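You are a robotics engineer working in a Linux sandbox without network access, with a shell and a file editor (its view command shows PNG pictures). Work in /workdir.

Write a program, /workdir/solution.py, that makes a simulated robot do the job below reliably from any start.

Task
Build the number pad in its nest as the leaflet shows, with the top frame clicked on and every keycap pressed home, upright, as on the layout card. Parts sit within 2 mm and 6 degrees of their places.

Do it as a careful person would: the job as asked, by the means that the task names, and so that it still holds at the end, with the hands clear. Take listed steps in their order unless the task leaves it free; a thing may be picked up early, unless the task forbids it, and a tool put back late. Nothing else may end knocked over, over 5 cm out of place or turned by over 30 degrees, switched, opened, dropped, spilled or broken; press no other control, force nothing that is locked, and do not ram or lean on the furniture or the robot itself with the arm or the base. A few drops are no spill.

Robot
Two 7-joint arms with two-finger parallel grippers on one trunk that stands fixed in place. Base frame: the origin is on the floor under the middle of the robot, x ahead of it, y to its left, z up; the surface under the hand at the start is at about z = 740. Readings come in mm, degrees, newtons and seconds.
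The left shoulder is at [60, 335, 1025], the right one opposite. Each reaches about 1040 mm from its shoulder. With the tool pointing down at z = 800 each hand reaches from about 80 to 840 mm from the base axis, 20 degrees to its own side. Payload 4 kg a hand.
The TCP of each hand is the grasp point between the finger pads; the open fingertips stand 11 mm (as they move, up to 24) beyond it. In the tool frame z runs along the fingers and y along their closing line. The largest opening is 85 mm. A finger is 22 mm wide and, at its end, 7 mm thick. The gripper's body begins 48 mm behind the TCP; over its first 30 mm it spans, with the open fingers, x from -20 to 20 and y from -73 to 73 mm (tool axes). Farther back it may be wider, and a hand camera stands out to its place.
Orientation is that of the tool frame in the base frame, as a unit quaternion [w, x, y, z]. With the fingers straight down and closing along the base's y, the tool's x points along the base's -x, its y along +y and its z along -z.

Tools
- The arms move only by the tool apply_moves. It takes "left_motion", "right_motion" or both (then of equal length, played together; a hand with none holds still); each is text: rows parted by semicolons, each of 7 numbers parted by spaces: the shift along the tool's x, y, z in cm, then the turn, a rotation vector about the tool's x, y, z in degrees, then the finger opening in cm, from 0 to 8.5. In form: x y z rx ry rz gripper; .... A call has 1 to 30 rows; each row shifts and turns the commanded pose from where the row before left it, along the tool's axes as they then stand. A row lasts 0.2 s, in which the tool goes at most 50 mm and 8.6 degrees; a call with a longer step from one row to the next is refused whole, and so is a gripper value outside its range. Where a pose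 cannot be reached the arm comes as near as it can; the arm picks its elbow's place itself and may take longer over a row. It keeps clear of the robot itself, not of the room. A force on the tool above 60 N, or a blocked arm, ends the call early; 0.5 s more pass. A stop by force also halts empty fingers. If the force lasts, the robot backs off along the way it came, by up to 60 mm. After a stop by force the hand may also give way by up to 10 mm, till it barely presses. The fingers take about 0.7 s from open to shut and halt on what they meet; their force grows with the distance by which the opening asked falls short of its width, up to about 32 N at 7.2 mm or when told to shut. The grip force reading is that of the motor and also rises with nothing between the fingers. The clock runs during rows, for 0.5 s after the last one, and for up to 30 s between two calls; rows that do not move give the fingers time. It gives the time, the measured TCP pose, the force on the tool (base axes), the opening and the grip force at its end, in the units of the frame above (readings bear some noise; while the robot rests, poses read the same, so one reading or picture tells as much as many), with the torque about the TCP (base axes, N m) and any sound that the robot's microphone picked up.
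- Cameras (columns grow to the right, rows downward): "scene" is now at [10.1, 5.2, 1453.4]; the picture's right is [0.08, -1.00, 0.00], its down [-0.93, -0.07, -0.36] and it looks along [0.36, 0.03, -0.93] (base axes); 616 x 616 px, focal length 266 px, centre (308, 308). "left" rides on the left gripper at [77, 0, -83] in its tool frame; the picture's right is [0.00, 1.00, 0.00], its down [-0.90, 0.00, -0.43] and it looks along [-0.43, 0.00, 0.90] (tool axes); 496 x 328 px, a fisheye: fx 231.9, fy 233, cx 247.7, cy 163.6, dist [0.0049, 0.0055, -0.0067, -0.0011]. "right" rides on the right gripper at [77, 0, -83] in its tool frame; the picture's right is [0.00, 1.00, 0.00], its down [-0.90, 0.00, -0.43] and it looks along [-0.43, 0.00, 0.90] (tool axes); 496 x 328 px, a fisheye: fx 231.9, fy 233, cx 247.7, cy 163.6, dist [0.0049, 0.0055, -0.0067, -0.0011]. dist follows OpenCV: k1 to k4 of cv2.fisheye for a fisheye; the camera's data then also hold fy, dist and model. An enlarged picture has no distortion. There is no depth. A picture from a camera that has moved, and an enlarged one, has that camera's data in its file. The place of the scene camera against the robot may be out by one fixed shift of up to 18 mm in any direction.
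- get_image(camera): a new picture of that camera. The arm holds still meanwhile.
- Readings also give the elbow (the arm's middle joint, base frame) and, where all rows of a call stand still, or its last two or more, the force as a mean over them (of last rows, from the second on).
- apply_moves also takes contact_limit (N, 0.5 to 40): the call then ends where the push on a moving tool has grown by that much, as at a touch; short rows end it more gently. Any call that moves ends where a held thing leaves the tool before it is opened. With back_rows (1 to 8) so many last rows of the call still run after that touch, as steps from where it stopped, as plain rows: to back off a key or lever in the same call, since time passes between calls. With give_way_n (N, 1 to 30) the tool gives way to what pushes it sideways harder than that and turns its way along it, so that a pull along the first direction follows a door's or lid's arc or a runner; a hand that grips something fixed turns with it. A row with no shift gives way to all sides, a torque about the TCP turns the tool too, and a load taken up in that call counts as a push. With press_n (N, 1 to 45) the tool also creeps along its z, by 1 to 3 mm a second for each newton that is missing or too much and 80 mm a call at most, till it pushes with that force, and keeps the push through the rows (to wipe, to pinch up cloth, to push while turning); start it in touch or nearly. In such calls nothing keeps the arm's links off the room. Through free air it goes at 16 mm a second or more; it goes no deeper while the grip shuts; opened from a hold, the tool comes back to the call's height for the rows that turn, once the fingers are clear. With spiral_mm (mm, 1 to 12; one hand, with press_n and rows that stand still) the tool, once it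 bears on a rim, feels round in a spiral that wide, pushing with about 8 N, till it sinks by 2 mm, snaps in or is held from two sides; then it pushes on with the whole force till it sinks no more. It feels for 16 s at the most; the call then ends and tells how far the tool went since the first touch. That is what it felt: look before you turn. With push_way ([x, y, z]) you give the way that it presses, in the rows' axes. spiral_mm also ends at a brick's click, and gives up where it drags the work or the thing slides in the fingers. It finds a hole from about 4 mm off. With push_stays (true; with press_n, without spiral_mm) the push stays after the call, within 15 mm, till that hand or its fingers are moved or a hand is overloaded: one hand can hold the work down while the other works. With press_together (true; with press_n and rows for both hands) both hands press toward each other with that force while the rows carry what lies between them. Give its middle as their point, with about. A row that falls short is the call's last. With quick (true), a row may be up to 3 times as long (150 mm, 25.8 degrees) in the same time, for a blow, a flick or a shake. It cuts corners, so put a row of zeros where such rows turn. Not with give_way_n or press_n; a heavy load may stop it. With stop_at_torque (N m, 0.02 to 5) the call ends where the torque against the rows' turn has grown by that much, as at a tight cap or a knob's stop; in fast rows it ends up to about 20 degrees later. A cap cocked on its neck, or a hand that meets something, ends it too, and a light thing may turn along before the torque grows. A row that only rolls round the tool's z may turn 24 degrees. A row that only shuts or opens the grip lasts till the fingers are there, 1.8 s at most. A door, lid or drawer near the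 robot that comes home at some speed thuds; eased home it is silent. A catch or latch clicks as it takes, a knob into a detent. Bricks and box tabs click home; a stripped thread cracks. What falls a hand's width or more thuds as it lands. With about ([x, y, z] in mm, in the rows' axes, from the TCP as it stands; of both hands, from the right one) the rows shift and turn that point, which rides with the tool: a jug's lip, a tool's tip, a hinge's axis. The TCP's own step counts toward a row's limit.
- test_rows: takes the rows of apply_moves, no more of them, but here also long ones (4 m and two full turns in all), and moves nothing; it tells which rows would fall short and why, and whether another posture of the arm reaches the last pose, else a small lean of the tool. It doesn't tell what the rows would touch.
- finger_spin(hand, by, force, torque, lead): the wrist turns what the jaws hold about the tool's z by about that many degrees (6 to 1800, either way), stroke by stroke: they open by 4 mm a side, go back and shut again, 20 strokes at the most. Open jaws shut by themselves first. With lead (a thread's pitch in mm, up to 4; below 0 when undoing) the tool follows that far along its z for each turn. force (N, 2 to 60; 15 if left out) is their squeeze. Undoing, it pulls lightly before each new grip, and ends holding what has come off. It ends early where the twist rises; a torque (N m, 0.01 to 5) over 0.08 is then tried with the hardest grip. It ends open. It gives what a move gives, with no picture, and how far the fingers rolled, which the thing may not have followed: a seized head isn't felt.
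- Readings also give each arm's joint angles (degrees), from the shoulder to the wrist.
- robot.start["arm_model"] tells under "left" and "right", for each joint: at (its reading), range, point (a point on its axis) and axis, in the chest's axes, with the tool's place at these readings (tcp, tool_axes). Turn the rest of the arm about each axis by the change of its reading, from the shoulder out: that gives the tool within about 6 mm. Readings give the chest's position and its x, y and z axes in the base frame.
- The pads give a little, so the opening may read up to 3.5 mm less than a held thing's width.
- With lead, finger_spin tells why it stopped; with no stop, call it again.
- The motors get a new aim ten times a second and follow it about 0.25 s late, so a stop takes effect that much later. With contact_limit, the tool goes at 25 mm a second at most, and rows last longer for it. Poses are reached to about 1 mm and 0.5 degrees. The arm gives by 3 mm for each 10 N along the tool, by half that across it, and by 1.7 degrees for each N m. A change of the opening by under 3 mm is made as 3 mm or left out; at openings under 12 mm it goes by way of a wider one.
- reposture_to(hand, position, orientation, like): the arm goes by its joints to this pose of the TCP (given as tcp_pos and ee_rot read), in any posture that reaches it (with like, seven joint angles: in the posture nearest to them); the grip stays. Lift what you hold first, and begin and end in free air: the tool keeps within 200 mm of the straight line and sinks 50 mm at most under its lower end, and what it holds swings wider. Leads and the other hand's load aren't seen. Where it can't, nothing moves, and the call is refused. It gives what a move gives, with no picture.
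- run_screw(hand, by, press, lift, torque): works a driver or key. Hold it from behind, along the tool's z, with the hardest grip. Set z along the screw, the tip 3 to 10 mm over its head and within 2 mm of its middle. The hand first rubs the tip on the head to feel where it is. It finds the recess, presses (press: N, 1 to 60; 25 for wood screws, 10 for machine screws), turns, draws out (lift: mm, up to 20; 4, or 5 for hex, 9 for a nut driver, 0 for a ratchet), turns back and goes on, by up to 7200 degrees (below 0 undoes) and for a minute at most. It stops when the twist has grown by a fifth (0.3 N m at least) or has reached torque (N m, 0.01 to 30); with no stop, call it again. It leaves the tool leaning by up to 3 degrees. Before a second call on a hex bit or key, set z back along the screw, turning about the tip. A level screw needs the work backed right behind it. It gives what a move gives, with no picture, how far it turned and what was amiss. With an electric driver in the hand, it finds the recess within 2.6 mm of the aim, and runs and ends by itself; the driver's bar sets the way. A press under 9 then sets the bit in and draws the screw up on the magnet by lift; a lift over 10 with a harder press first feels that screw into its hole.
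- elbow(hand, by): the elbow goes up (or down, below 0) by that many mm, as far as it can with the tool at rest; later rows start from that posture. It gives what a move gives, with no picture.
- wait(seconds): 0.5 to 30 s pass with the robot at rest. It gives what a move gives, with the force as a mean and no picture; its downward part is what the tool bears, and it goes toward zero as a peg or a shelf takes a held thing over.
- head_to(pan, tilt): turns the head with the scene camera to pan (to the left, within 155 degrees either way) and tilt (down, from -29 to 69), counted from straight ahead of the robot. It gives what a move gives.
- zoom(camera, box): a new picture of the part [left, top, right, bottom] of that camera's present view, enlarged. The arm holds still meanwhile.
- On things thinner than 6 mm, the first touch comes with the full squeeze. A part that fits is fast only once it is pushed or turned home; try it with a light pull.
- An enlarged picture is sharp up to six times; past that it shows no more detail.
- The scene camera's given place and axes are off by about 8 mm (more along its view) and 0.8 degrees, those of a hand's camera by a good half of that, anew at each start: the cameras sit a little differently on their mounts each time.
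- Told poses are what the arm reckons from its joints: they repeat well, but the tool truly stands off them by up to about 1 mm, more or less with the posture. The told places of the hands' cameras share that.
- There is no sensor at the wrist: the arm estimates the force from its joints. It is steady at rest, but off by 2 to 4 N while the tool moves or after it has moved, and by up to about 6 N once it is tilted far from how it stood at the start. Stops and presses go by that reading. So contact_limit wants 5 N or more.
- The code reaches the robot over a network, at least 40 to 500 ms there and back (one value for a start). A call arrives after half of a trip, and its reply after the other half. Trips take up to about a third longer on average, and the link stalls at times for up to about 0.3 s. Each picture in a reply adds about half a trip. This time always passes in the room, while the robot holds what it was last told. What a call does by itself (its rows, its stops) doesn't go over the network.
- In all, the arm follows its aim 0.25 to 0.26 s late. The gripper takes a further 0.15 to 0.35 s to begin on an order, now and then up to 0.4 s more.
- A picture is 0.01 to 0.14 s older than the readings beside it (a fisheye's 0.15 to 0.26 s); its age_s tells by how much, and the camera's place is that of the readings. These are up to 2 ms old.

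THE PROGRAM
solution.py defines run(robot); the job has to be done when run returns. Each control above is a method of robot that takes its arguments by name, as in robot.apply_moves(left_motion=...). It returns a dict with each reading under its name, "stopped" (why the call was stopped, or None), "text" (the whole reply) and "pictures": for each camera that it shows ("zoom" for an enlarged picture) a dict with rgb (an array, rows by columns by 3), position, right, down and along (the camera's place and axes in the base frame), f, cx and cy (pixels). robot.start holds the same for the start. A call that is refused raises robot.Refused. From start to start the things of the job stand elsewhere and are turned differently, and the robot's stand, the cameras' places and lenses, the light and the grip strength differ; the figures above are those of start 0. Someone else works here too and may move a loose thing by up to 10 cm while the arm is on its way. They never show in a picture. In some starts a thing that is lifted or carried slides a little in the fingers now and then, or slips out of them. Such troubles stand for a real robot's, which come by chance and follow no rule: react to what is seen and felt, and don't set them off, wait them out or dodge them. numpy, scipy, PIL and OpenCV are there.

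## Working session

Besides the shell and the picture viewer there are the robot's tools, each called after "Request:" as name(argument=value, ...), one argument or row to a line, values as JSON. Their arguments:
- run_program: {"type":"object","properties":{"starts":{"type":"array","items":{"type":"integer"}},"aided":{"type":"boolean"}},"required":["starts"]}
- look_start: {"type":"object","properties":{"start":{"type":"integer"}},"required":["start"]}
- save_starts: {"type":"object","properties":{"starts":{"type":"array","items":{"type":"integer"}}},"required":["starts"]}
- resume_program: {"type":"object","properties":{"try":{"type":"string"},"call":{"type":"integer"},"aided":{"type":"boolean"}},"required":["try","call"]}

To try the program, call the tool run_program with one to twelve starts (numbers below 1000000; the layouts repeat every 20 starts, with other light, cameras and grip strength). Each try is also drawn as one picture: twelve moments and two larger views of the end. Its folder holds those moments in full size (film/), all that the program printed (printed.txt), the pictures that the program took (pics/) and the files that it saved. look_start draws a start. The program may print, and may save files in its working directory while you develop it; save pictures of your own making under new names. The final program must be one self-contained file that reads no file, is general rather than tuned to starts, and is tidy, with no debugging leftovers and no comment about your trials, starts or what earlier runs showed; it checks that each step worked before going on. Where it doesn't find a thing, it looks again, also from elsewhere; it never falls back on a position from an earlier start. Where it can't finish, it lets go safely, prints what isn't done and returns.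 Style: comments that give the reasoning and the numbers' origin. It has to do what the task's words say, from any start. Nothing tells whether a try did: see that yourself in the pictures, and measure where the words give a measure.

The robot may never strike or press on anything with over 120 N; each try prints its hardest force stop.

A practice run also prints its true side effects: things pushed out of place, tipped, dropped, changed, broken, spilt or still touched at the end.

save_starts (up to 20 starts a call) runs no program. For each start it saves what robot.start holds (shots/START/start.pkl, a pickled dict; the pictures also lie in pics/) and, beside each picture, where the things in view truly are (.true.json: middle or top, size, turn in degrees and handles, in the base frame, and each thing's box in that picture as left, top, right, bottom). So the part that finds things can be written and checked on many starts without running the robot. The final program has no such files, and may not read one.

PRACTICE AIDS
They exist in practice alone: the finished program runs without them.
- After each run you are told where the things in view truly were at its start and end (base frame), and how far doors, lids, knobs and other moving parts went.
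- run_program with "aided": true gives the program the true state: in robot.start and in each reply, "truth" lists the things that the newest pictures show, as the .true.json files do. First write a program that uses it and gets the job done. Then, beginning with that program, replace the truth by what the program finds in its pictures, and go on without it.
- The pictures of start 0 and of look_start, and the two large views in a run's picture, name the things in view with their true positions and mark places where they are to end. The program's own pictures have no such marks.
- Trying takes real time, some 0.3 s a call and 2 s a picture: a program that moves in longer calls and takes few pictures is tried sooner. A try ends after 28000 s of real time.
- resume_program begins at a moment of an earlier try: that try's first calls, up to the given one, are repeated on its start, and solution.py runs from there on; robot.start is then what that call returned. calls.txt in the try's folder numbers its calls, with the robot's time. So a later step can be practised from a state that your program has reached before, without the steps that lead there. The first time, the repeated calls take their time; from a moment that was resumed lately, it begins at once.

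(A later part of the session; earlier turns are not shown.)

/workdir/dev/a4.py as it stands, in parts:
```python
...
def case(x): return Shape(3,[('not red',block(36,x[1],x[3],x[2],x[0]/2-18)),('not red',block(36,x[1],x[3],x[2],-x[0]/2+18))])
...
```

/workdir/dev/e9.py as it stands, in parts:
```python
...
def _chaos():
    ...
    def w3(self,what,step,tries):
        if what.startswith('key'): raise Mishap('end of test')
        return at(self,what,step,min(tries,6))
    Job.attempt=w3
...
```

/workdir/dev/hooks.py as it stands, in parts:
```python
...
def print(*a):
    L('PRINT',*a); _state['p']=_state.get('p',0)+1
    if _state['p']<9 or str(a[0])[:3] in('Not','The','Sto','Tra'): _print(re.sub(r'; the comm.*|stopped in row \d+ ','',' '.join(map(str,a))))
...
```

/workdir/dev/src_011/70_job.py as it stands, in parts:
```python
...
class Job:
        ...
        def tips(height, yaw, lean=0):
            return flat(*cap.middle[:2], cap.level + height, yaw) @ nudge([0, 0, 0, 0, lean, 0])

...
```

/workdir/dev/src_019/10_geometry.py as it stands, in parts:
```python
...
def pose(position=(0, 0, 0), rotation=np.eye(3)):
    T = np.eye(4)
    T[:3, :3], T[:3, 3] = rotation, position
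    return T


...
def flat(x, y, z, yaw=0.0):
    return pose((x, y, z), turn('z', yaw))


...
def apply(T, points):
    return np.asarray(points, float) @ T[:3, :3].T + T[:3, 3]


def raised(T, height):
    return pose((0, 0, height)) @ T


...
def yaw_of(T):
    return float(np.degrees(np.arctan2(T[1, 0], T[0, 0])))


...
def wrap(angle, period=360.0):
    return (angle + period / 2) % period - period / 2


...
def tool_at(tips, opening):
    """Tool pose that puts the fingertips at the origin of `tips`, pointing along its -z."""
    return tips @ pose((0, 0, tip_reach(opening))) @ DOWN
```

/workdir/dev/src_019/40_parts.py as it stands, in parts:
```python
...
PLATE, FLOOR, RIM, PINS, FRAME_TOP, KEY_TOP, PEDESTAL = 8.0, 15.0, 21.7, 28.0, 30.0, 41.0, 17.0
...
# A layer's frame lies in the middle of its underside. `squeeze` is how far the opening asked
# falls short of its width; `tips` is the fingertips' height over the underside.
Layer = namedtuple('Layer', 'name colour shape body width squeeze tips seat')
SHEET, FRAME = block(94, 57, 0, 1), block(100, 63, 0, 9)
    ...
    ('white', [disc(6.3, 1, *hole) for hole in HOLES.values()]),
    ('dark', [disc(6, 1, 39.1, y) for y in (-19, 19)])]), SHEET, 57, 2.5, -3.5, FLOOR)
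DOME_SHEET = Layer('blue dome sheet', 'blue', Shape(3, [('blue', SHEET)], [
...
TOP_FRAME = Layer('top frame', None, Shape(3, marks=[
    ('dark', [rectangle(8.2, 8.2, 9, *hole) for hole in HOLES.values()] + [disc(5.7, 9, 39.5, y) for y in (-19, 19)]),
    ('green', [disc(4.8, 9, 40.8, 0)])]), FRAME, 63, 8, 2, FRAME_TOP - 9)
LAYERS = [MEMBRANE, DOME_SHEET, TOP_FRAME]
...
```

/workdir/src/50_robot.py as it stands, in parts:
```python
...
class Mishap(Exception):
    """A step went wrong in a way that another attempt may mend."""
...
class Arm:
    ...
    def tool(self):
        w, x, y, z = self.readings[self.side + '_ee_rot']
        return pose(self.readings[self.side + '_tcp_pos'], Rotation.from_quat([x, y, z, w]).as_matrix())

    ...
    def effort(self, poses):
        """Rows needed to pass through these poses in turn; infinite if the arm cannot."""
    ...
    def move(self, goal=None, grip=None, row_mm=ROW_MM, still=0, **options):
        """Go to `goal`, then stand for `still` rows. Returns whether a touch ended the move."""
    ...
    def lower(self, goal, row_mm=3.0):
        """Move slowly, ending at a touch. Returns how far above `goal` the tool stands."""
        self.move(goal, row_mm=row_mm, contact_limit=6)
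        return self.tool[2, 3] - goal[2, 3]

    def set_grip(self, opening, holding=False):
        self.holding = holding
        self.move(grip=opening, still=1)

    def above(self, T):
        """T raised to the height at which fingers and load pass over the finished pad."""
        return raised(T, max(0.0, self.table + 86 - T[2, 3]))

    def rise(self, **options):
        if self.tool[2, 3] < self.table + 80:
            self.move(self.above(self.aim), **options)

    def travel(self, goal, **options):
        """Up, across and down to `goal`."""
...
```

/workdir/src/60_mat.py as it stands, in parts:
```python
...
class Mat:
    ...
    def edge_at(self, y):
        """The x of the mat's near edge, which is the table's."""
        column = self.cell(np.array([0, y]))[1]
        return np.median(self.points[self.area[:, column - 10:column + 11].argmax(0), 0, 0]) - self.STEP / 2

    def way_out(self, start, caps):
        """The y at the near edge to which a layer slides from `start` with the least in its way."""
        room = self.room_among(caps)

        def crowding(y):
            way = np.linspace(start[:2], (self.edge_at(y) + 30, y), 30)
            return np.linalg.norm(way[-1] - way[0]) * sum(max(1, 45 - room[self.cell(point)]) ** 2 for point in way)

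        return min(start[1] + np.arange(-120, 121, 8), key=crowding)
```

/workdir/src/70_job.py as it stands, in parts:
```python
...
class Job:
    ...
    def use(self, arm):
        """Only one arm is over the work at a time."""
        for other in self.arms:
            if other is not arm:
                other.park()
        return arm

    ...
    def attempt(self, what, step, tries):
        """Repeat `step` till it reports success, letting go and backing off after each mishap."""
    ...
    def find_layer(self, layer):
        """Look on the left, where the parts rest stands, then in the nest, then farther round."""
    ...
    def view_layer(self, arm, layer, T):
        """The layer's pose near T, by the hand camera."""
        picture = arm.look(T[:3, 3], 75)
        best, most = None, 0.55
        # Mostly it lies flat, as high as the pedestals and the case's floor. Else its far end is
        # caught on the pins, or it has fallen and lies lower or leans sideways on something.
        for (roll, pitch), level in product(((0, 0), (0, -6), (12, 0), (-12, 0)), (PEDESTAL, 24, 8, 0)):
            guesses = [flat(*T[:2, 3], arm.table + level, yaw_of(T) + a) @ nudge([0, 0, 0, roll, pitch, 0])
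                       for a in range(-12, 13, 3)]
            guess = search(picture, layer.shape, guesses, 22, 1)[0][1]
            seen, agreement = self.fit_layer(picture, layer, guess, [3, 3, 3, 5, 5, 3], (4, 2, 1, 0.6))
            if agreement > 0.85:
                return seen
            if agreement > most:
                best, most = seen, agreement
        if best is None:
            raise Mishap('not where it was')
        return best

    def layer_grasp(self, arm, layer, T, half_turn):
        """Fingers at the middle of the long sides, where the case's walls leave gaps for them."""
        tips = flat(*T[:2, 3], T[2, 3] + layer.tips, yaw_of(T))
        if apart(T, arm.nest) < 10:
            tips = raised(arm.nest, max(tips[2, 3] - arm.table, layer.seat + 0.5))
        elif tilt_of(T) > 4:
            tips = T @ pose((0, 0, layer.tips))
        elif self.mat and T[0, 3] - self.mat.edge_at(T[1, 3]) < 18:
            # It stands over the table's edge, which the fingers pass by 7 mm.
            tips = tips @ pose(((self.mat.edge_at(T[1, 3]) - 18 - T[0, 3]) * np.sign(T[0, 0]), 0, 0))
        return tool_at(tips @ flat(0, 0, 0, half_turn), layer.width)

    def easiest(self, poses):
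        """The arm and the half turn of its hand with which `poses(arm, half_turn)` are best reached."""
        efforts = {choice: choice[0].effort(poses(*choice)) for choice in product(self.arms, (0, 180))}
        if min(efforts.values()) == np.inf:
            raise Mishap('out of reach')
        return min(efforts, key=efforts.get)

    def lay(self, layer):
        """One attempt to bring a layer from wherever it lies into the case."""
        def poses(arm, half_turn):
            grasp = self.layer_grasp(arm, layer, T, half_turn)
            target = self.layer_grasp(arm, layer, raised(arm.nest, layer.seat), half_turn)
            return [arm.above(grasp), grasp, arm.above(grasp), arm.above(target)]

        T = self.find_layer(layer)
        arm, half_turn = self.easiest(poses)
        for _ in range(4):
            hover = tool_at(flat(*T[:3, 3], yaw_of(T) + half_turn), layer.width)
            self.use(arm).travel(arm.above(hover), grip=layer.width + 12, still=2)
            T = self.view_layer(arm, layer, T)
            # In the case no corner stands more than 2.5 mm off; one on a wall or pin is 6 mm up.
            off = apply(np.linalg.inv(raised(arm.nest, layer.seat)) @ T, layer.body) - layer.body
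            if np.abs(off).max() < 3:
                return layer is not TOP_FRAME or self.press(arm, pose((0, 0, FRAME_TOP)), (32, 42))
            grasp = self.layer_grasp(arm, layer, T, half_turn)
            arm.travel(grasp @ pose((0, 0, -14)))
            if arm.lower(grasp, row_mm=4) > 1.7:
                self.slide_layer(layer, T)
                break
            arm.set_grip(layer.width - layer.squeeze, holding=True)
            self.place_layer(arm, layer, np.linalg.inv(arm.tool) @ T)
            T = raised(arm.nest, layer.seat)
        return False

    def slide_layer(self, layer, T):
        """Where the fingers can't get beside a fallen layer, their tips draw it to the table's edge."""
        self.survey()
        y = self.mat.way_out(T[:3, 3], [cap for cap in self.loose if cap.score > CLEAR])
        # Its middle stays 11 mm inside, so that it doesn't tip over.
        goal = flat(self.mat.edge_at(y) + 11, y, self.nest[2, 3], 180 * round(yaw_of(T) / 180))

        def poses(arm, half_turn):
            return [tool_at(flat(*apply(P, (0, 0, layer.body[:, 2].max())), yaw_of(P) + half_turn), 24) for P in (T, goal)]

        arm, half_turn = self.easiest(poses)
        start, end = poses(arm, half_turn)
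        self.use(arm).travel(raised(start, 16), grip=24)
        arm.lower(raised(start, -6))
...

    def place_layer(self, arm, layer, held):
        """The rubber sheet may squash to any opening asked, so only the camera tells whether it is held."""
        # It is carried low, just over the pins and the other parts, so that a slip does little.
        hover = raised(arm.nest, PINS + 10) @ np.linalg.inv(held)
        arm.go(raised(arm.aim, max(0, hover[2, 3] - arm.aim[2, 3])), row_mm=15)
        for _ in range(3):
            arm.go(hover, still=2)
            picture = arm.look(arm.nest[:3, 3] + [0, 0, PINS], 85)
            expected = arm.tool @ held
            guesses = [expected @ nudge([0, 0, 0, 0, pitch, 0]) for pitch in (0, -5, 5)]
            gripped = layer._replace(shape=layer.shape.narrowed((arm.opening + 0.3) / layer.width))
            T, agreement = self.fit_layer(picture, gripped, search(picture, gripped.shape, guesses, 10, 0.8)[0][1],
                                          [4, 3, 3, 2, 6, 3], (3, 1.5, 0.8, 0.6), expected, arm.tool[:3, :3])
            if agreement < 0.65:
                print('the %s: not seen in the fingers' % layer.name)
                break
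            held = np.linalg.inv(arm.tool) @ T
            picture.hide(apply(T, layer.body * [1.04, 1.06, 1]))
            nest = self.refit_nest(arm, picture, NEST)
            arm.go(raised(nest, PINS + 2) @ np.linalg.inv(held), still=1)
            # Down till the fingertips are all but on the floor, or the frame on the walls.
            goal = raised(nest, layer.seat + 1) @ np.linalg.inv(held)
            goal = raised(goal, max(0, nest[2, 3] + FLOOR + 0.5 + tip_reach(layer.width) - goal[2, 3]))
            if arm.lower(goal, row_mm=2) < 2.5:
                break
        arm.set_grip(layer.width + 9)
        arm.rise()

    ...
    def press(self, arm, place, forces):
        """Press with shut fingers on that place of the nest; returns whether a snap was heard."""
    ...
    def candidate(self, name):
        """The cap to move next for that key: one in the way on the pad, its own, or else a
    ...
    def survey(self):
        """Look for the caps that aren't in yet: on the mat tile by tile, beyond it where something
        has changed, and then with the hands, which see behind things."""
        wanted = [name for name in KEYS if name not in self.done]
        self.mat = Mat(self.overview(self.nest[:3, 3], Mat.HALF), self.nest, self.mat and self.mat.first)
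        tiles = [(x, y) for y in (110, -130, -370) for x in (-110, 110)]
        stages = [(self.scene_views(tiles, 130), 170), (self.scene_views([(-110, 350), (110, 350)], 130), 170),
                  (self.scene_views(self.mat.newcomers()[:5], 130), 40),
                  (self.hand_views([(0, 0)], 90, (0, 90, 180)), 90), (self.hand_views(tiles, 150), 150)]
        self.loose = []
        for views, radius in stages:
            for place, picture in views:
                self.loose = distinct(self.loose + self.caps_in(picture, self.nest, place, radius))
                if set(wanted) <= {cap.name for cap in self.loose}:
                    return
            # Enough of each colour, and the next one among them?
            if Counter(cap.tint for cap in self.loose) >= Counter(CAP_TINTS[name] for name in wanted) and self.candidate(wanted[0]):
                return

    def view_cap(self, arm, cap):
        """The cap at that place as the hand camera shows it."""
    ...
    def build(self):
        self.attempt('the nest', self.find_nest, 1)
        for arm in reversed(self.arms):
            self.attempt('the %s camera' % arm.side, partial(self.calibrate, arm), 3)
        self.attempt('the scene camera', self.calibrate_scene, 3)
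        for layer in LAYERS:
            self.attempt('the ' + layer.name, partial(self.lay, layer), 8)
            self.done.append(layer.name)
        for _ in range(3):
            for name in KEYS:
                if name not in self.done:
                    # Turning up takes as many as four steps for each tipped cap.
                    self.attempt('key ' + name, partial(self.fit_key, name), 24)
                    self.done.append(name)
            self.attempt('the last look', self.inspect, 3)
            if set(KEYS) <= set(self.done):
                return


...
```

```bash
cd /workdir; cat > dev/lay.sh <<'E'
#!/bin/bash
# compact view of the layer stage: only the best fit of each picture
python3 - "$@" <<'P'
import re,sys
t0,t1=(float(sys.argv[2]),float(sys.argv[3])) if len(sys.argv)>2 else (0,1e9)
best=None; pic=None; started=False
def flush():
    global best
    if best: print('   #%s %s'%(pic,best[1])); best=None
for l in open('runs/%s/log.txt'%sys.argv[1]):
    l=re.sub(r'\[ +','[',re.sub(r' +',' ',l.strip())); t=float(l.split()[0]) if l[0].isdigit() else 0
    started|='== lay' in l
    if not started or not t0<=t<=t1: continue
    if 'FIT fit_layer' in l:
        a=float(l.split()[3]); v=[round(float(x)) for x in l.split('[')[1].split(']')[0].split()]
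        if not best or a>best[0]: best=(a,'%.2f %s'%(a,v))
        continue
    if 'FIT' in l or 'CAPS' in l: continue
    flush()
    if ' PIC ' in l: pic=l.split()[2]+l.split()[3][0]; continue
    m=re.match(r'(\S+) ([lr]) (\S+) \[([^]]*)\] yaw (\S+).*open (\S+) F \[([^]]*)\].*\] ?(.*)',l)
    if m:
        if re.match('lower|slide_layer|set_grip<lay|press',m[3]): print(m[1],m[2],m[3][:16],[round(float(x),1) for x in m[4].split()],m[5],m[6],'F',m[7].replace('.',''),'TOUCH' if 'TOUCH' in m[8] else m[8][:40])
    elif 'RET' not in l and '==' not in l: print(l[:100])
P
E
chmod +x dev/lay.sh; dev/lay.sh 020_start54; dev/lay.sh 020_start42
```

```text
   #8s 0.95 [472, 240, 757, 0, -1, -4]
   #9l 0.92 [471, 240, 757, 0, 0, -4]
53.3 l lower<lay<w3 [471.5, 240.1, 773.9] -4 68.6/0N F 1 1 1 
54.5 l set_grip<lay<w3 [471.5, 240.1, 773.9] -4 56.9/5N F 1 1 1 
55.5 CHAOS green membrane row 3 7 [4.07 110.17 54.49]
   #10l 0.18 [449, -24, 776, -1, 4, -1]
61.3 PRINT the green membrane: not seen in the fingers
   #11l 0.24 [455, -24, 772, 1, 2, 0]
64.8 PRINT the green membrane: not where it was
   #12s 0.88 [461, 66, 751, -10, 0, -3]
   #13l 0.89 [465, 67, 745, -9, 0, -2]
76.2 l lower<lay<w3 [465.9, 69.3, 762.2] -2 69.4/1N F 0 1 4 
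77.6 l set_grip<lay<w3 [466.8, 71.6, 764.2] -2 56.2/4N F -1 6 10 
   #14l 0.20 [451, -25, 776, 1, 4, 1]
80.7 PRINT the green membrane: not seen in the fingers
   #15l 0.26 [455, -24, 772, 0, 1, 0]
84.3 PRINT the green membrane: not where it was
   #16s 0.90 [461, 66, 751, -10, 0, -3]
   #17l 0.90 [465, 67, 745, -9, 0, -2]
95.5 l lower<lay<w3 [464.9, 69.4, 762.1] -2 69.8/2N F 0 0 4 
111.7 r lower<slide_laye [464.1, 68.0, 771.4] -2 24.2/0N F 0 0 3 TOUCH
123.2 r slide_layer<lay< [247.5, 179.8, 764.0] -0 24.6/1N F 1 -3 7 
   #24s 0.92 [288, 142, 744, -2, 0, -16]
   #25l 0.92 [290, 143, 740, 0, 0, -16]
136.2 l lower<lay<w3 [289.9, 142.6, 756.3] -16 69.4/0N F -0 1 -0 
137.4 l set_grip<lay<w3 [289.8, 142.1, 759.8] -16 55.8/2N F -1 1 11 
   #26l 0.22 [453, -24, 775, -1, 6, -2]
141.6 PRINT the green membrane: not seen in the fingers
   #27l 0.24 [455, -24, 772, 1, 2, 0]
145.2 PRINT the green membrane: not where it was
   #28s 0.91 [288, 142, 744, -2, 0, -16]
   #29l 0.92 [290, 143, 740, 0, 0, -16]
156.4 l lower<lay<w3 [289.5, 142.6, 756.3] -16 69.4/0N F 2 2 1 
157.6 l set_grip<lay<w3 [289.3, 142.0, 759.8] -16 55.8/3N F -1 0 11 
   #30l 0.22 [453, -24, 774, -1, 5, -2]
161.9 PRINT the green membrane: not seen in the fingers
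   #31l 0.24 [455, -24, 772, 1, 2, 0]
165.3 PRINT the green membrane: not where it was
   #32s 0.91 [288, 142, 744, -1, 0, -16]
   #33l 0.92 [289, 143, 740, 0, 0, -16]
177.6 l lower<lay<w3 [289.6, 142.6, 756.4] -16 69.4/0N F 1 1 1 
179.1 l set_grip<lay<w3 [289.3, 142.5, 759.8] -16 55.8/3N F -1 1 9 
   #34l 0.23 [452, -23, 778, -2, 8, -3]
182.7 PRINT the green membrane: not seen in the fingers
   #35l 0.23 [455, -24, 772, 0, 1, 0]
187.0 PRINT the green membrane: not where it was
187.0 PRINT Stopped: gave up on the green membrane
191.2 PRINT Not done: green membrane, blue dome sheet, top frame, 7, 8, 9, 4, 5, 6, 1, 2, 3, 0, DEL,
191.2 cpu 14.787871663999999
   #8s 0.93 [500, 181, 758, 0, -1, 29]
   #9l 0.92 [499, 182, 756, 0, 0, 29]
58.1 l lower<lay<w3 [498.9, 181.2, 772.2] 29 69.5/0N F -1 1 2 
59.2 l set_grip<lay<w3 [499.4, 181.1, 772.3] 29 56.7/6N F -1 0 2 
60.2 CHAOS green membrane row 0 7 [35.45 235.06 53.75]
   #10l 0.21 [452, -75, 779, 0, -7, 0]
65.4 PRINT the green membrane: not seen in the fingers
   #11l 0.28 [454, -75, 772, 0, 2, -1]
68.6 PRINT the green membrane: not where it was
   #12s 0.93 [506, 154, 754, 18, 3, 29]
   #13l 0.93 [505, 155, 753, 18, 4, 28]
80.0 l lower<lay<w3 [509.0, 147.6, 778.1] 29 69.5/0N F -2 1 3 TOUCH
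94.8 l lower<slide_laye [505.6, 155.5, 781.2] 29 24.4/0N F -2 1 2 TOUCH
107.0 l slide_layer<lay< [246.7, 98.9, 763.5] -0 24.4/0N F 4 2 9 
   #21s 0.83 [455, 134, 757, 7, -10, 29]
   #22l 0.79 [458, 135, 751, 5, -12, 29]
119.5 l lower<lay<w3 [456.4, 133.2, 766.3] 29 69.3/0N F -4 0 2 
120.8 l set_grip<lay<w3 [457.3, 131.4, 768.4] 29 55.6/1N F -4 -1 3 
   #23l 0.25 [453, -76, 772, -1, 3, -1]
124.3 PRINT the green membrane: not seen in the fingers
   #24l 0.28 [454, -76, 772, 0, 2, -1]
127.6 PRINT the green membrane: not where it was
   #25s 0.68 [463, 128, 757, 6, -9, 37]
   #26s 0.47 [455, 104, 760, 13, -3, -51]
   #27s 0.15 [543, -296, 755, 1, 2, 89]
   #28s 0.53 [434, 108, 754, 12, 8, -142]
   #29s 0.33 [429, 105, 757, 5, -9, 38]
   #30l 0.71 [466, 130, 751, 5, -14, 37]
143.0 l lower<lay<w3 [463.1, 126.5, 769.2] 37 69.5/2N F -2 0 4 
147.1 PRINT the green membrane: out of reach
   #38s 0.67 [463, 128, 757, 6, -9, 37]
   #39s 0.46 [456, 103, 760, 12, -3, -51]
   #40s 0.16 [543, -296, 756, 2, 2, 90]
   #41s 0.51 [435, 107, 753, 12, 8, -142]
   #42s 0.33 [430, 104, 756, 6, -9, 38]
   #43l 0.71 [467, 129, 751, 5, -14, 37]
161.8 l lower<lay<w3 [463.3, 125.9, 769.4] 38 69.5/1N F -5 0 4 
166.0 PRINT the green membrane: out of reach
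   #51s 0.41 [464, 127, 755, 3, -3, 36]
   #52s 0.48 [457, 103, 760, 11, -4, -51]
   #53s 0.16 [450, -183, 755, 10, 5, -2]
   #54s 0.50 [436, 106, 753, 12, 8, -142]
   #55s 0.34 [430, 104, 756, 6, -9, 39]
   #56l 0.70 [466, 129, 753, 6, -9, 36]
   #57r 0.23 [455, -78, 760, 4, 1, -180]
   #58r 0.17 [540, -302, 763, 6, -6, 95]
   #59l 0.69 [467, 129, 751, 5, -14, 37]
194.5 l lower<lay<w3 [463.7, 126.2, 770.1] 38 69.3/0N F -4 -1 4 TOUCH
198.8 PRINT the green membrane: out of reach
198.8 PRINT Stopped: gave up on the green membrane
198.8 PRINT Not done: green membrane, blue dome sheet, top frame, 7, 8, 9, 4, 5, 6, 1, 2, 3, 0, DEL,
198.8 cpu 33.472679566
```

```bash
cd /workdir; dev/lay.sh 020_start52 | grep -v "not seen in\|not where\| 0\.[1-4][0-9] " | cut -c1-110; dev/lay.sh 020_start49 | grep -v "not seen in\|not where\| 0\.[1-4][0-9] " | cut -c1-110
```

```text
   #8s 0.93 [486, 312, 756, 0, -1, -14]
   #9l 0.93 [489, 312, 757, 0, 0, -14]
59.5 l lower<lay<w3 [489.1, 312.3, 772.7] -14 69.6/0N F 0 -1 2 
60.8 l set_grip<lay<w3 [489.2, 312.2, 772.7] -14 56.8/6N F 1 -1 2 
62.0 CHAOS green membrane row 1 6 [-13.27 165.57 53.75]
   #12s 0.57 [501, 224, 758, 4, -1, 171]
   #13s 0.59 [484, 244, 758, 5, 3, 82]
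   #15s 0.77 [484, 227, 757, 9, -2, 172]
   #16s 0.78 [484, 227, 757, 9, -2, 172]
   #17l 0.75 [483, 226, 762, 11, -2, 172]
87.8 l lower<lay<w3 [485.7, 224.6, 777.6] -7 69.3/0N F -0 -1 2 
89.1 l set_grip<lay<w3 [485.6, 224.5, 777.8] -7 54.5/0N F -1 -1 2 
   #20s 0.93 [498, 225, 757, 1, 6, -6]
   #21l 0.93 [498, 224, 760, 2, 7, -5]
113.1 l lower<lay<w3 [498.8, 223.2, 776.1] -5 69.3/0N F 2 -1 1 
114.8 l set_grip<lay<w3 [499.7, 223.5, 776.1] -5 54.5/0N F -0 -2 2 
   #23l 0.88 [511, 75, 755, 0, 0, 1]
   #24s 1.00 [464, 227, 752, 0, -1, -7]
   #25l 1.00 [464, 226, 756, 0, 0, -7]
133.3 l lower<lay<w3 [463.9, 225.9, 772.5] -7 69.3/0N F 1 0 1 
134.8 l set_grip<lay<w3 [463.9, 226.0, 772.5] -7 56.3/6N F 1 0 1 
136.7 CHAOS blue dome sheet row 2 5 [-16.79 56.47 53.98]
   #27l 0.86 [513, 76, 752, 0, -1, 0]
   #28s 0.58 [452, 216, 758, 1, 0, -14]
   #29s 1.00 [492, 147, 746, -15, -2, 10]
   #30l 1.00 [492, 147, 746, -14, -2, 10]
158.5 l lower<lay<w3 [491.6, 153.2, 770.8] 10 69.3/0N F 1 -2 1 TOUCH
178.1 l lower<slide_laye [492.7, 147.0, 778.0] 10 24.1/0N F 1 0 3 TOUCH
188.3 l slide_layer<lay< [293.5, 186.9, 763.9] 0 24.1/0N F 7 -2 9 
   #38s 0.60 [451, 218, 759, 1, -1, -14]
   #39s 0.96 [458, 154, 745, -10, 0, -3]
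   #40l 0.98 [460, 155, 744, -9, 0, -3]
200.4 l lower<lay<w3 [459.6, 158.2, 767.0] -3 69.6/0N F 0 -3 -0 TOUCH
218.9 l lower<slide_laye [460.7, 154.5, 775.3] -3 24.1/0N F 0 -2 2 TOUCH
228.8 l slide_layer<lay< [297.3, 35.9, 763.9] -0 24.1/0N F 6 1 9 
   #48s 0.59 [451, 218, 758, 1, -1, -14]
   #49s 0.86 [515, 76, 751, 0, 2, 1]
   #51s 0.58 [451, 218, 760, 0, -1, -15]
   #52s 0.99 [442, 144, 746, -13, 0, 0]
   #53l 1.00 [444, 144, 745, -12, 0, 0]
244.9 l lower<lay<w3 [443.9, 148.8, 764.4] 0 69.3/0N F 0 -3 2 TOUCH
262.7 l lower<slide_laye [444.3, 144.4, 775.9] 1 23.5/0N F 0 -2 2 TOUCH
272.0 l slide_layer<lay< [298.4, 34.2, 763.8] -0 23.5/0N F 6 2 9 
   #61s 0.58 [451, 218, 759, 1, -1, -14]
   #62s 1.00 [399, 111, 744, -1, -4, 39]
   #63l 1.00 [400, 112, 744, -2, -5, 39]
284.9 l lower<lay<w3 [398.2, 112.9, 760.2] 38 69.3/0N F 1 -2 2 
286.2 l set_grip<lay<w3 [397.1, 113.9, 761.8] 38 55.7/3N F -1 1 7 
   #64l 1.00 [511, 79, 778, 2, -1, 0]
294.9 l lower<place_laye [509.8, 75.3, 776.1] 1 54.8/2N F 1 -2 4 
   #65l 0.91 [512, 76, 754, 0, 0, 1]
   #66s 0.99 [508, 399, 757, 0, -1, -14]
   #67l 1.00 [511, 399, 757, 0, 0, -14]
309.1 l lower<lay<w3 [510.9, 398.9, 776.4] -15 74.8/0N F 0 -1 2 
311.0 l set_grip<lay<w3 [511.1, 399.0, 776.7] -15 62.9/29N F 0 -1 1 
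312.2 CHAOS top frame row 5 8 [0.87 69.08 57.65]
   #71s 1.00 [509, 131, 754, -18, -1, 0]
   #72l 1.00 [510, 131, 754, -18, 0, 0]
337.7 l lower<lay<w3 [509.8, 137.6, 772.6] 0 74.8/0N F 0 -4 1 
339.1 l set_grip<lay<w3 [509.8, 137.7, 773.1] 0 62.9/33N F 0 -4 1 
   #73l 0.94 [511, 76, 777, 0, 0, 1]
346.2 l lower<place_laye [509.9, 75.2, 783.1] 0 62.9/32N F 1 -2 1 
   #74l 0.95 [511, 76, 762, 0, 0, 1]
356.0 l press<lay<w3 [511.4, 75.3, 793.7] 0 0.0/27N F -6 3 33 heard: snap
356.9 l press<lay<w3 [509.9, 76.4, 796.9] 1 0.0/30N F 0 -1 -1 
357.9 PRINT Stopped: end of test
360.7 PRINT Not done: 7, 8, 9, 4, 5, 6, 1, 2, 3, 0, DEL, ENT
360.7 cpu 32.438667725
   #8s 0.94 [341, 175, 757, 0, -1, 19]
   #9l 0.92 [342, 176, 757, 0, 0, 19]
60.0 l lower<lay<w3 [342.3, 176.2, 773.2] 19 69.1/0N F 1 0 1 
61.3 l set_grip<lay<w3 [342.3, 176.2, 773.5] 19 57.0/6N F 1 0 1 
62.5 CHAOS green membrane row 5 7 [-9.59 21.33 54.4 ]
   #11l 0.92 [445, -59, 761, 0, 0, -1]
77.0 l lower<lay<w3 [445.0, -59.4, 776.4] -1 69.1/0N F 0 -1 1 
78.3 l set_grip<lay<w3 [445.0, -59.5, 776.6] -1 57.0/6N F 0 -1 1 
   #12l 0.92 [460, -75, 777, -1, 0, 0]
84.6 l lower<place_laye [460.0, -74.9, 774.9] -0 57.0/6N F 2 -0 2 
   #13l 0.89 [460, -75, 755, 0, 0, 0]
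   #14s 1.00 [371, 92, 755, 0, 0, 19]
   #15l 1.00 [372, 93, 756, 0, 0, 19]
99.3 l lower<lay<w3 [371.4, 93.3, 772.4] 19 69.1/0N F 1 -0 1 
100.6 l set_grip<lay<w3 [371.5, 93.0, 772.6] 19 54.4/1N F 0 0 0 
101.8 CHAOS blue dome sheet row 0 5 [-77.48 147.07 54.17]
   #16l 0.51 [454, -71, 776, -1, 3, 0]
   #17l 0.92 [462, -75, 754, 0, 1, 0]
   #18s 1.00 [377, 83, 755, 0, 0, 18]
   #19l 1.00 [378, 84, 756, 0, 0, 18]
122.8 l lower<lay<w3 [377.4, 83.7, 772.4] 18 69.4/0N F 0 -1 -1 
124.1 l set_grip<lay<w3 [377.4, 84.0, 772.5] 18 54.7/1N F 0 -0 -1 
   #20l 1.00 [460, -75, 778, 1, 0, 0]
131.0 l lower<place_laye [460.6, -74.7, 775.1] 0 56.3/5N F 1 0 1 
   #21l 0.90 [461, -75, 754, 0, 0, 0]
   #22s 1.00 [313, 258, 756, 0, -1, 19]
   #23l 1.00 [314, 259, 757, 0, 0, 19]
146.7 l lower<lay<w3 [313.2, 259.1, 776.9] 19 75.2/0N F -0 -0 -0 
148.6 l set_grip<lay<w3 [313.2, 259.1, 777.2] 19 63.4/26N F -0 0 -0 
149.7 CHAOS top frame row 6 9 [-27.62 63.11 58.02]
   #26s 0.58 [427, 8, 753, -13, -1, 3]
   #27s 0.99 [431, -10, 752, -13, -2, 3]
   #28r 1.00 [434, -10, 749, -13, -2, 3]
174.0 r lower<lay<w3 [433.4, -4.4, 768.9] 3 75.5/0N F -1 -1 1 
176.3 r set_grip<lay<w3 [433.7, -4.9, 771.3] 3 62.7/26N F -1 -2 5 
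   #29r 0.95 [460, -74, 778, 0, 0, 0]
182.9 r lower<place_laye [460.8, -74.4, 785.3] -0 62.7/26N F -0 -1 2 
   #30r 0.93 [460, -74, 762, 0, 0, 0]
192.4 r press<lay<w3 [460.5, -75.0, 793.9] -0 0.0/23N F -5 -7 33 heard: snap
193.4 r press<lay<w3 [459.4, -74.3, 798.0] -0 0.0/27N F 0 -1 0 
194.3 PRINT Stopped: end of test
197.1 PRINT Not done: 7, 8, 9, 4, 5, 6, 1, 2, 3, 0, DEL, ENT
197.1 cpu 6.621635617
```

```bash
cd /workdir; python3 - <<'E'
def sub(f,a,b):
    s=open(f).read(); assert s.count(a)==1,(f,a,s.count(a)); open(f,'w').write(s.replace(a,b))
M='src/60_mat.py'; J='src/70_job.py'; P='src/40_parts.py'
sub(M,'''    def way_out(self, start, caps):
        """The y at the near edge to which a layer slides from `start` with the least in its way."""''','''    def ways_out(self, start, caps):
        """Values of y at the near edge to slide a layer to from `start`, the least crowded way first."""''')
sub(M,"return min(start[1] + np.arange(-120, 121, 8), key=crowding)","return sorted(start[1] + np.arange(-200, 201, 8), key=crowding)")
sub(P,'''# falls short of its width; `tips` is the fingertips' height over the underside.
Layer = namedtuple('Layer', 'name colour shape body width squeeze tips seat')''','''# falls short of its width. `tips` is the fingertips' height over the underside, as meant and at the most.
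Layer = namedtuple('Layer', 'name colour shape body width squeeze tips seat')''')
s=open(P).read(); s=s.replace('57, 2.5, -3.5, FLOOR','57, 2.5, (-3.5, -1.5), FLOOR').replace('63, 8, 2, FRAME_TOP','63, 8, (2, 6.5), FRAME_TOP'); open(P,'w').write(s)
sub(J,"T[2, 3] + layer.tips, yaw_of(T))","T[2, 3] + layer.tips[0], yaw_of(T))")
sub(J,"T @ pose((0, 0, layer.tips))","T @ pose((0, 0, layer.tips[0]))")
sub(J,"elif self.mat and T[0, 3]","elif T[0, 3]")
sub(J,"for a in range(-12, 13, 3)]\n            guess =","for a in [*range(-12, 13, 3), *range(168, 193, 3)]]\n            guess =")
s=open(J).read(); i=s.index('    def easiest'); k=s.index('    def place_layer')
open(J,'w').write(s[:i]+'''    def lay(self, layer):
        """One attempt to bring a layer from wherever it lies into the case."""
        T = self.find_layer(layer)
        efforts = {}
        for arm, half_turn in product(self.arms, (0, 180)):
            grasp = self.layer_grasp(arm, layer, T, half_turn)
            target = self.layer_grasp(arm, layer, raised(arm.nest, layer.seat), half_turn)
            efforts[arm, half_turn] = arm.effort([arm.above(grasp), grasp, arm.above(grasp), arm.above(target)])
        arm, half_turn = min(efforts, key=efforts.get)
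        if efforts[arm, half_turn] == np.inf:
            raise Mishap('out of reach')
        for _ in range(4):
            hover = tool_at(flat(*T[:3, 3], yaw_of(T) + half_turn), layer.width)
            self.use(arm).travel(arm.above(hover), grip=layer.width + 12, still=2)
            T = self.view_layer(arm, layer, T)
            # In the case no corner stands more than 2.5 mm off; one on a wall or pin is 6 mm up.
            off = apply(np.linalg.inv(raised(arm.nest, layer.seat)) @ T, layer.body) - layer.body
            if np.abs(off).max() < 3:
                return layer is not TOP_FRAME or self.press(arm, pose((0, 0, FRAME_TOP)), (32, 42))
            grasp, slack = self.layer_grasp(arm, layer, T, half_turn), layer.tips[1] - layer.tips[0]
            arm.travel(grasp @ pose((0, 0, -14)))
            if arm.lower(grasp, row_mm=4) < slack:
                arm.set_grip(layer.width - layer.squeeze, holding=True)
            # The tips swing down as they close. If they meet something then, they lift the hand.
            if not arm.holding or arm.tool[2, 3] - grasp[2, 3] > slack:
                self.slide_layer(arm, layer, T)
                break
            self.place_layer(arm, layer, np.linalg.inv(arm.tool) @ T)
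            T = raised(arm.nest, layer.seat)
        return False

    def slide_layer(self, arm, layer, T):
        """Slide a fallen layer, which the fingers can't get under, toward the table's edge."""
        # A pinch on the mat won't lift a sheet, but takes it along. Elsewhere the tips press on
        # its face; they slip after a while, so that is good for a short way only.
        pinched = arm.holding and apply(T, layer.body)[:, 2].min() < arm.table + 2.5
        if not pinched:
            arm.set_grip(layer.width + 12)
            arm.move(arm.aim @ pose((0, 0, -22)))
            arm.set_grip(24)
            arm.lower(arm.aim @ pose((0, 0, 35)))
        for y in self.mat.ways_out(T[:3, 3], self.loose):
            # It ends lengthwise with its middle 11 mm inside the edge, so that it doesn't tip over.
            shift = np.array([self.mat.edge_at(y) + 11, y]) - T[:2, 3]
            share = 1 if pinched else min(1, 70 / np.linalg.norm(shift))
            end = flat(*T[:2, 3] + share * shift, 0, -share * wrap(yaw_of(T), 180)) @ flat(*-T[:2, 3], 0) @ arm.tool
            if arm.effort([end]) < np.inf:
                arm.move(end, row_mm=5, press_n=6 if pinched else 8, contact_limit=20)
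                break
        arm.set_grip(arm.opening + 10)
        arm.rise(row_mm=15)

'''+s[k:])
sub(J,'''        for layer in LAYERS:
            self.attempt('the ' + layer.name, partial(self.lay, layer), 8)''','''        self.attempt('the keycaps', self.survey, 3)
        for layer in LAYERS:
            self.attempt('the ' + layer.name, partial(self.lay, layer), 12)''')
sub(J,'''                if set(wanted) <= {cap.name for cap in self.loose}:
                    return
''','''                if set(wanted) <= {cap.name for cap in self.loose}:
                    return True
''')
sub(J,'''and self.candidate(wanted[0]):
                return
''','''and self.candidate(wanted[0]):
                break
        return True
''')
E
sed -i 's/min(tries,6)/min(tries,8)/' dev/e9.py; ./build.sh dev dev/e9.py
```

```text
1674 solution.py
```

Request:
run_program(
  starts=[42,54,57,53],
  aided=true,
)

```text
start 42: the program ran to its end; ended at 280 s after 173 calls; force stops 0; side effects: none; picture: runs/021_start42/film.png
truly, at the start (base frame, mm): green membrane middle [500.0, 182.0, 757.0], turned -61.0 degrees; blue dome sheet middle [543.0, 105.0, 759.0], turned -61.0 degrees; top frame middle [458.0, 259.0, 761.0], turned -61.0 degrees; seven keycap middle [595.0, -235.0, 749.0], turned 36.0 degrees; eight keycap middle [587.0, -124.0, 749.0], turned -74.0 degrees; nine keycap middle [538.0, -176.0, 749.0], turned -139.0 degrees; four keycap middle [307.0, 5.0, 749.0], turned -175.0 degrees; five keycap middle [271.0, -218.0, 749.0], turned 96.0 degrees; six keycap middle [311.0, -261.0, 749.0], turned -4.0 degrees; one keycap middle [587.0, -382.0, 749.0], turned -100.0 degrees; two keycap middle [430.0, -190.0, 749.0], turned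 19.0 degrees; three keycap middle [380.0, -407.0, 749.0], turned 107.0 degrees; zero keycap middle [558.0, -335.0, 749.0], turned -141.0 degrees; delete keycap middle [554.0, -241.0, 749.0], turned -171.0 degrees; enter keycap middle [325.0, -187.0, 749.0], turned -27.0 degrees; key layout card middle [747.0, -348.0, 873.0], turned -69.0 degrees
truly, at the end (base frame, mm): green membrane middle [459.0, -74.0, 755.0], turned -90.0 degrees; blue dome sheet middle [332.0, 58.0, 742.0], turned -86.0 degrees; top frame middle [458.0, 259.0, 761.0], turned -61.0 degrees; seven keycap middle [595.0, -235.0, 749.0], turned 36.0 degrees; eight keycap middle [587.0, -124.0, 749.0], turned -74.0 degrees; nine keycap middle [538.0, -176.0, 749.0], turned -139.0 degrees; four keycap middle [296.0, 2.0, 749.0], turned -135.0 degrees; five keycap middle [271.0, -218.0, 749.0], turned 96.0 degrees; six keycap middle [311.0, -261.0, 749.0], turned -4.0 degrees; one keycap middle [587.0, -382.0, 749.0], turned -100.0 degrees; two keycap middle [430.0, -190.0, 749.0], turned 19.0 degrees; three keycap middle [380.0, -407.0, 749.0], turned 107.0 degrees; zero keycap middle [558.0, -335.0, 749.0], turned -141.0 degrees; delete keycap middle [554.0, -241.0, 749.0], turned -171.0 degrees; enter keycap middle [325.0, -187.0, 749.0], turned -27.0 degrees; yellow plug middle [403.0, 562.0, 746.0], turned -180.0 degrees
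the green membrane: not seen in the fingers
the green membrane: not where it was
the blue dome sheet: not seen in the fingers
the blue dome sheet: not where it was
the blue dome sheet: not seen in the fingers
the blue dome sheet: not where it was
Stopped: gave up on the blue dome sheet
Not done: blue dome sheet, top frame, 7, 8, 9, 4, 5, 6, 1, 2, 3, 0, DEL, ENT

start 54: the program ran to its end; ended at 245 s after 124 calls; force stops 0; side effects: none; picture: runs/021_start54/film.png
truly, at the start (base frame, mm): green membrane middle [471.0, 240.0, 757.0], turned -94.0 degrees; blue dome sheet middle [465.0, 152.0, 759.0], turned -94.0 degrees; top frame middle [477.0, 328.0, 761.0], turned -94.0 degrees; seven keycap middle [555.0, -196.0, 749.0], turned 99.0 degrees; eight keycap middle [323.0, -68.0, 749.0], turned -86.0 degrees; nine keycap middle [334.0, 62.0, 749.0], turned -55.0 degrees; four keycap middle [546.0, 46.0, 749.0], turned 160.0 degrees; five keycap middle [304.0, -118.0, 749.0], turned 51.0 degrees; six keycap middle [476.0, -356.0, 749.0], turned -54.0 degrees; one keycap middle [435.0, -132.0, 749.0], turned 135.0 degrees; two keycap middle [563.0, -5.0, 749.0], turned 105.0 degrees; three keycap middle [573.0, -94.0, 749.0], turned -11.0 degrees; zero keycap middle [516.0, -117.0, 749.0], turned 145.0 degrees; delete keycap middle [385.0, -119.0, 749.0], turned 24.0 degrees; enter keycap middle [314.0, -188.0, 749.0], turned -115.0 degrees; parts rest middle [471.0, 240.0, 748.0], turned -94.0 degrees
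truly, at the end (base frame, mm): green membrane middle [433.0, 73.0, 745.0], turned -96.0 degrees; blue dome sheet middle [465.0, 152.0, 759.0], turned -94.0 degrees; top frame middle [477.0, 328.0, 761.0], turned -94.0 degrees; seven keycap middle [555.0, -196.0, 749.0], turned 99.0 degrees; eight keycap middle [323.0, -68.0, 749.0], turned -86.0 degrees; nine keycap middle [240.0, 61.0, 749.0], turned -64.0 degrees; four keycap middle [546.0, 46.0, 749.0], turned 160.0 degrees; five keycap middle [304.0, -118.0, 749.0], turned 51.0 degrees; six keycap middle [476.0, -356.0, 749.0], turned -54.0 degrees; one keycap middle [435.0, -132.0, 749.0], turned 135.0 degrees; two keycap middle [563.0, -5.0, 749.0], turned 105.0 degrees; three keycap middle [573.0, -94.0, 749.0], turned -11.0 degrees; zero keycap middle [516.0, -117.0, 749.0], turned 145.0 degrees; delete keycap middle [385.0, -119.0, 749.0], turned 24.0 degrees; enter keycap middle [314.0, -188.0, 749.0], turned -115.0 degrees; blue plug middle [309.0, 577.0, 746.0], turned -180.0 degrees
the green membrane: not seen in the fingers
the green membrane: not where it was
Stopped: gave up on the green membrane
Not done: green membrane, blue dome sheet, top frame, 7, 8, 9, 4, 5, 6, 1, 2, 3, 0, DEL, ENT

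start 57: the program ran to its end; ended at 149 s after 91 calls; force stops 0; side effects: none; picture: runs/021_start57/film.png
truly, at the start (base frame, mm): green membrane middle [483.0, 330.0, 757.0], turned -99.0 degrees; blue dome sheet middle [469.0, 243.0, 759.0], turned -99.0 degrees; top frame middle [496.0, 417.0, 761.0], turned -99.0 degrees; seven keycap middle [619.0, -87.0, 749.0], turned -153.0 degrees; eight keycap middle [620.0, -273.0, 749.0], turned 114.0 degrees; nine keycap middle [622.0, -3.0, 749.0], turned 104.0 degrees; four keycap middle [364.0, 102.0, 749.0], turned 94.0 degrees; five keycap middle [427.0, -27.0, 749.0], turned 151.0 degrees; six keycap middle [598.0, 47.0, 749.0], turned -139.0 degrees; one keycap middle [418.0, -204.0, 749.0], turned -101.0 degrees; two keycap middle [611.0, -142.0, 749.0], turned 123.0 degrees; three keycap middle [413.0, 149.0, 749.0], turned -131.0 degrees; zero keycap middle [556.0, -16.0, 749.0], turned -49.0 degrees; delete keycap middle [404.0, 22.0, 749.0], turned -59.0 degrees; enter keycap middle [584.0, 192.0, 749.0], turned 62.0 degrees; parts rest middle [483.0, 330.0, 748.0], turned -99.0 degrees
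truly, at the end (base frame, mm): green membrane middle [305.0, 318.0, 753.0], turned -102.0 degrees; blue dome sheet middle [285.0, 254.0, 759.0], turned -101.0 degrees; top frame middle [328.0, 436.0, 761.0], turned -103.0 degrees; seven keycap middle [619.0, -87.0, 749.0], turned -153.0 degrees; eight keycap middle [620.0, -273.0, 749.0], turned 114.0 degrees; nine keycap middle [622.0, -3.0, 749.0], turned 104.0 degrees; four keycap middle [364.0, 102.0, 749.0], turned 94.0 degrees; five keycap middle [427.0, -27.0, 749.0], turned 151.0 degrees; six keycap middle [598.0, 47.0, 749.0], turned -139.0 degrees; one keycap middle [418.0, -204.0, 749.0], turned -101.0 degrees; two keycap middle [611.0, -142.0, 749.0], turned 123.0 degrees; three keycap middle [413.0, 149.0, 749.0], turned -131.0 degrees; zero keycap middle [556.0, -16.0, 749.0], turned -49.0 degrees; delete keycap middle [404.0, 22.0, 749.0], turned -59.0 degrees; enter keycap middle [584.0, 192.0, 749.0], turned 62.0 degrees; yellow connector box middle [390.0, -520.0, 748.0], turned -87.0 degrees
the green membrane: not seen in the fingers
the green membrane: not where it was
the green membrane: out of reach
the green membrane: out of reach
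the green membrane: out of reach
the green membrane: out of reach
Stopped: gave up on the green membrane
Not done: green membrane, blue dome sheet, top frame, 7, 8, 9, 4, 5, 6, 1, 2, 3, 0, DEL, ENT

start 53: the program ran to its end; ended at 250 s after 139 calls; force stops 0; side effects: none; picture: runs/021_start53/film.png
truly, at the start (base frame, mm): green membrane middle [549.0, 235.0, 757.0], turned -59.0 degrees; blue dome sheet middle [594.0, 160.0, 759.0], turned -59.0 degrees; top frame middle [503.0, 311.0, 761.0], turned -59.0 degrees; seven keycap middle [609.0, -119.0, 749.0], turned -133.0 degrees; eight keycap middle [335.0, -17.0, 749.0], turned 42.0 degrees; nine keycap middle [622.0, -180.0, 749.0], turned 105.0 degrees; four keycap middle [384.0, -249.0, 749.0], turned -174.0 degrees; five keycap middle [386.0, -43.0, 749.0], turned 91.0 degrees; six keycap middle [673.0, -35.0, 749.0], turned 121.0 degrees; one keycap middle [626.0, -225.0, 749.0], turned -109.0 degrees; two keycap middle [359.0, 69.0, 749.0], turned 102.0 degrees; three keycap middle [462.0, -378.0, 749.0], turned -23.0 degrees; zero keycap middle [624.0, -265.0, 749.0], turned -78.0 degrees; delete keycap middle [446.0, 69.0, 749.0], turned -155.0 degrees; enter keycap middle [608.0, -314.0, 749.0], turned -117.0 degrees; bottom case middle [510.0, -25.0, 758.0], turned -90.0 degrees
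truly, at the end (base frame, mm): green membrane middle [512.0, 16.0, 757.0], turned -97.0 degrees; blue dome sheet middle [594.0, 160.0, 759.0], turned -59.0 degrees; top frame middle [503.0, 311.0, 761.0], turned -59.0 degrees; seven keycap middle [609.0, -119.0, 749.0], turned -133.0 degrees; eight keycap middle [335.0, -17.0, 749.0], turned 42.0 degrees; nine keycap middle [622.0, -180.0, 749.0], turned 105.0 degrees; four keycap middle [384.0, -249.0, 749.0], turned -174.0 degrees; five keycap middle [386.0, -43.0, 749.0], turned 91.0 degrees; six keycap middle [673.0, -35.0, 749.0], turned 121.0 degrees; one keycap middle [626.0, -225.0, 749.0], turned -109.0 degrees; two keycap middle [359.0, 69.0, 749.0], turned 102.0 degrees; three keycap middle [462.0, -378.0, 749.0], turned -23.0 degrees; zero keycap middle [624.0, -265.0, 749.0], turned -78.0 degrees; delete keycap middle [446.0, 69.0, 749.0], turned -155.0 degrees; enter keycap middle [608.0, -314.0, 749.0], turned -117.0 degrees; blue plug middle [359.0, 577.0, 746.0], turned -180.0 degrees
the green membrane: not seen in the fingers
the green membrane: not where it was
the green membrane: not found
the green membrane: not found
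the green membrane: not found
the green membrane: not found
the green membrane: not found
the green membrane: not found
Stopped: gave up on the green membrane
Not done: green membrane, blue dome sheet, top frame, 7, 8, 9, 4, 5, 6, 1, 2, 3, 0, DEL, ENT
```

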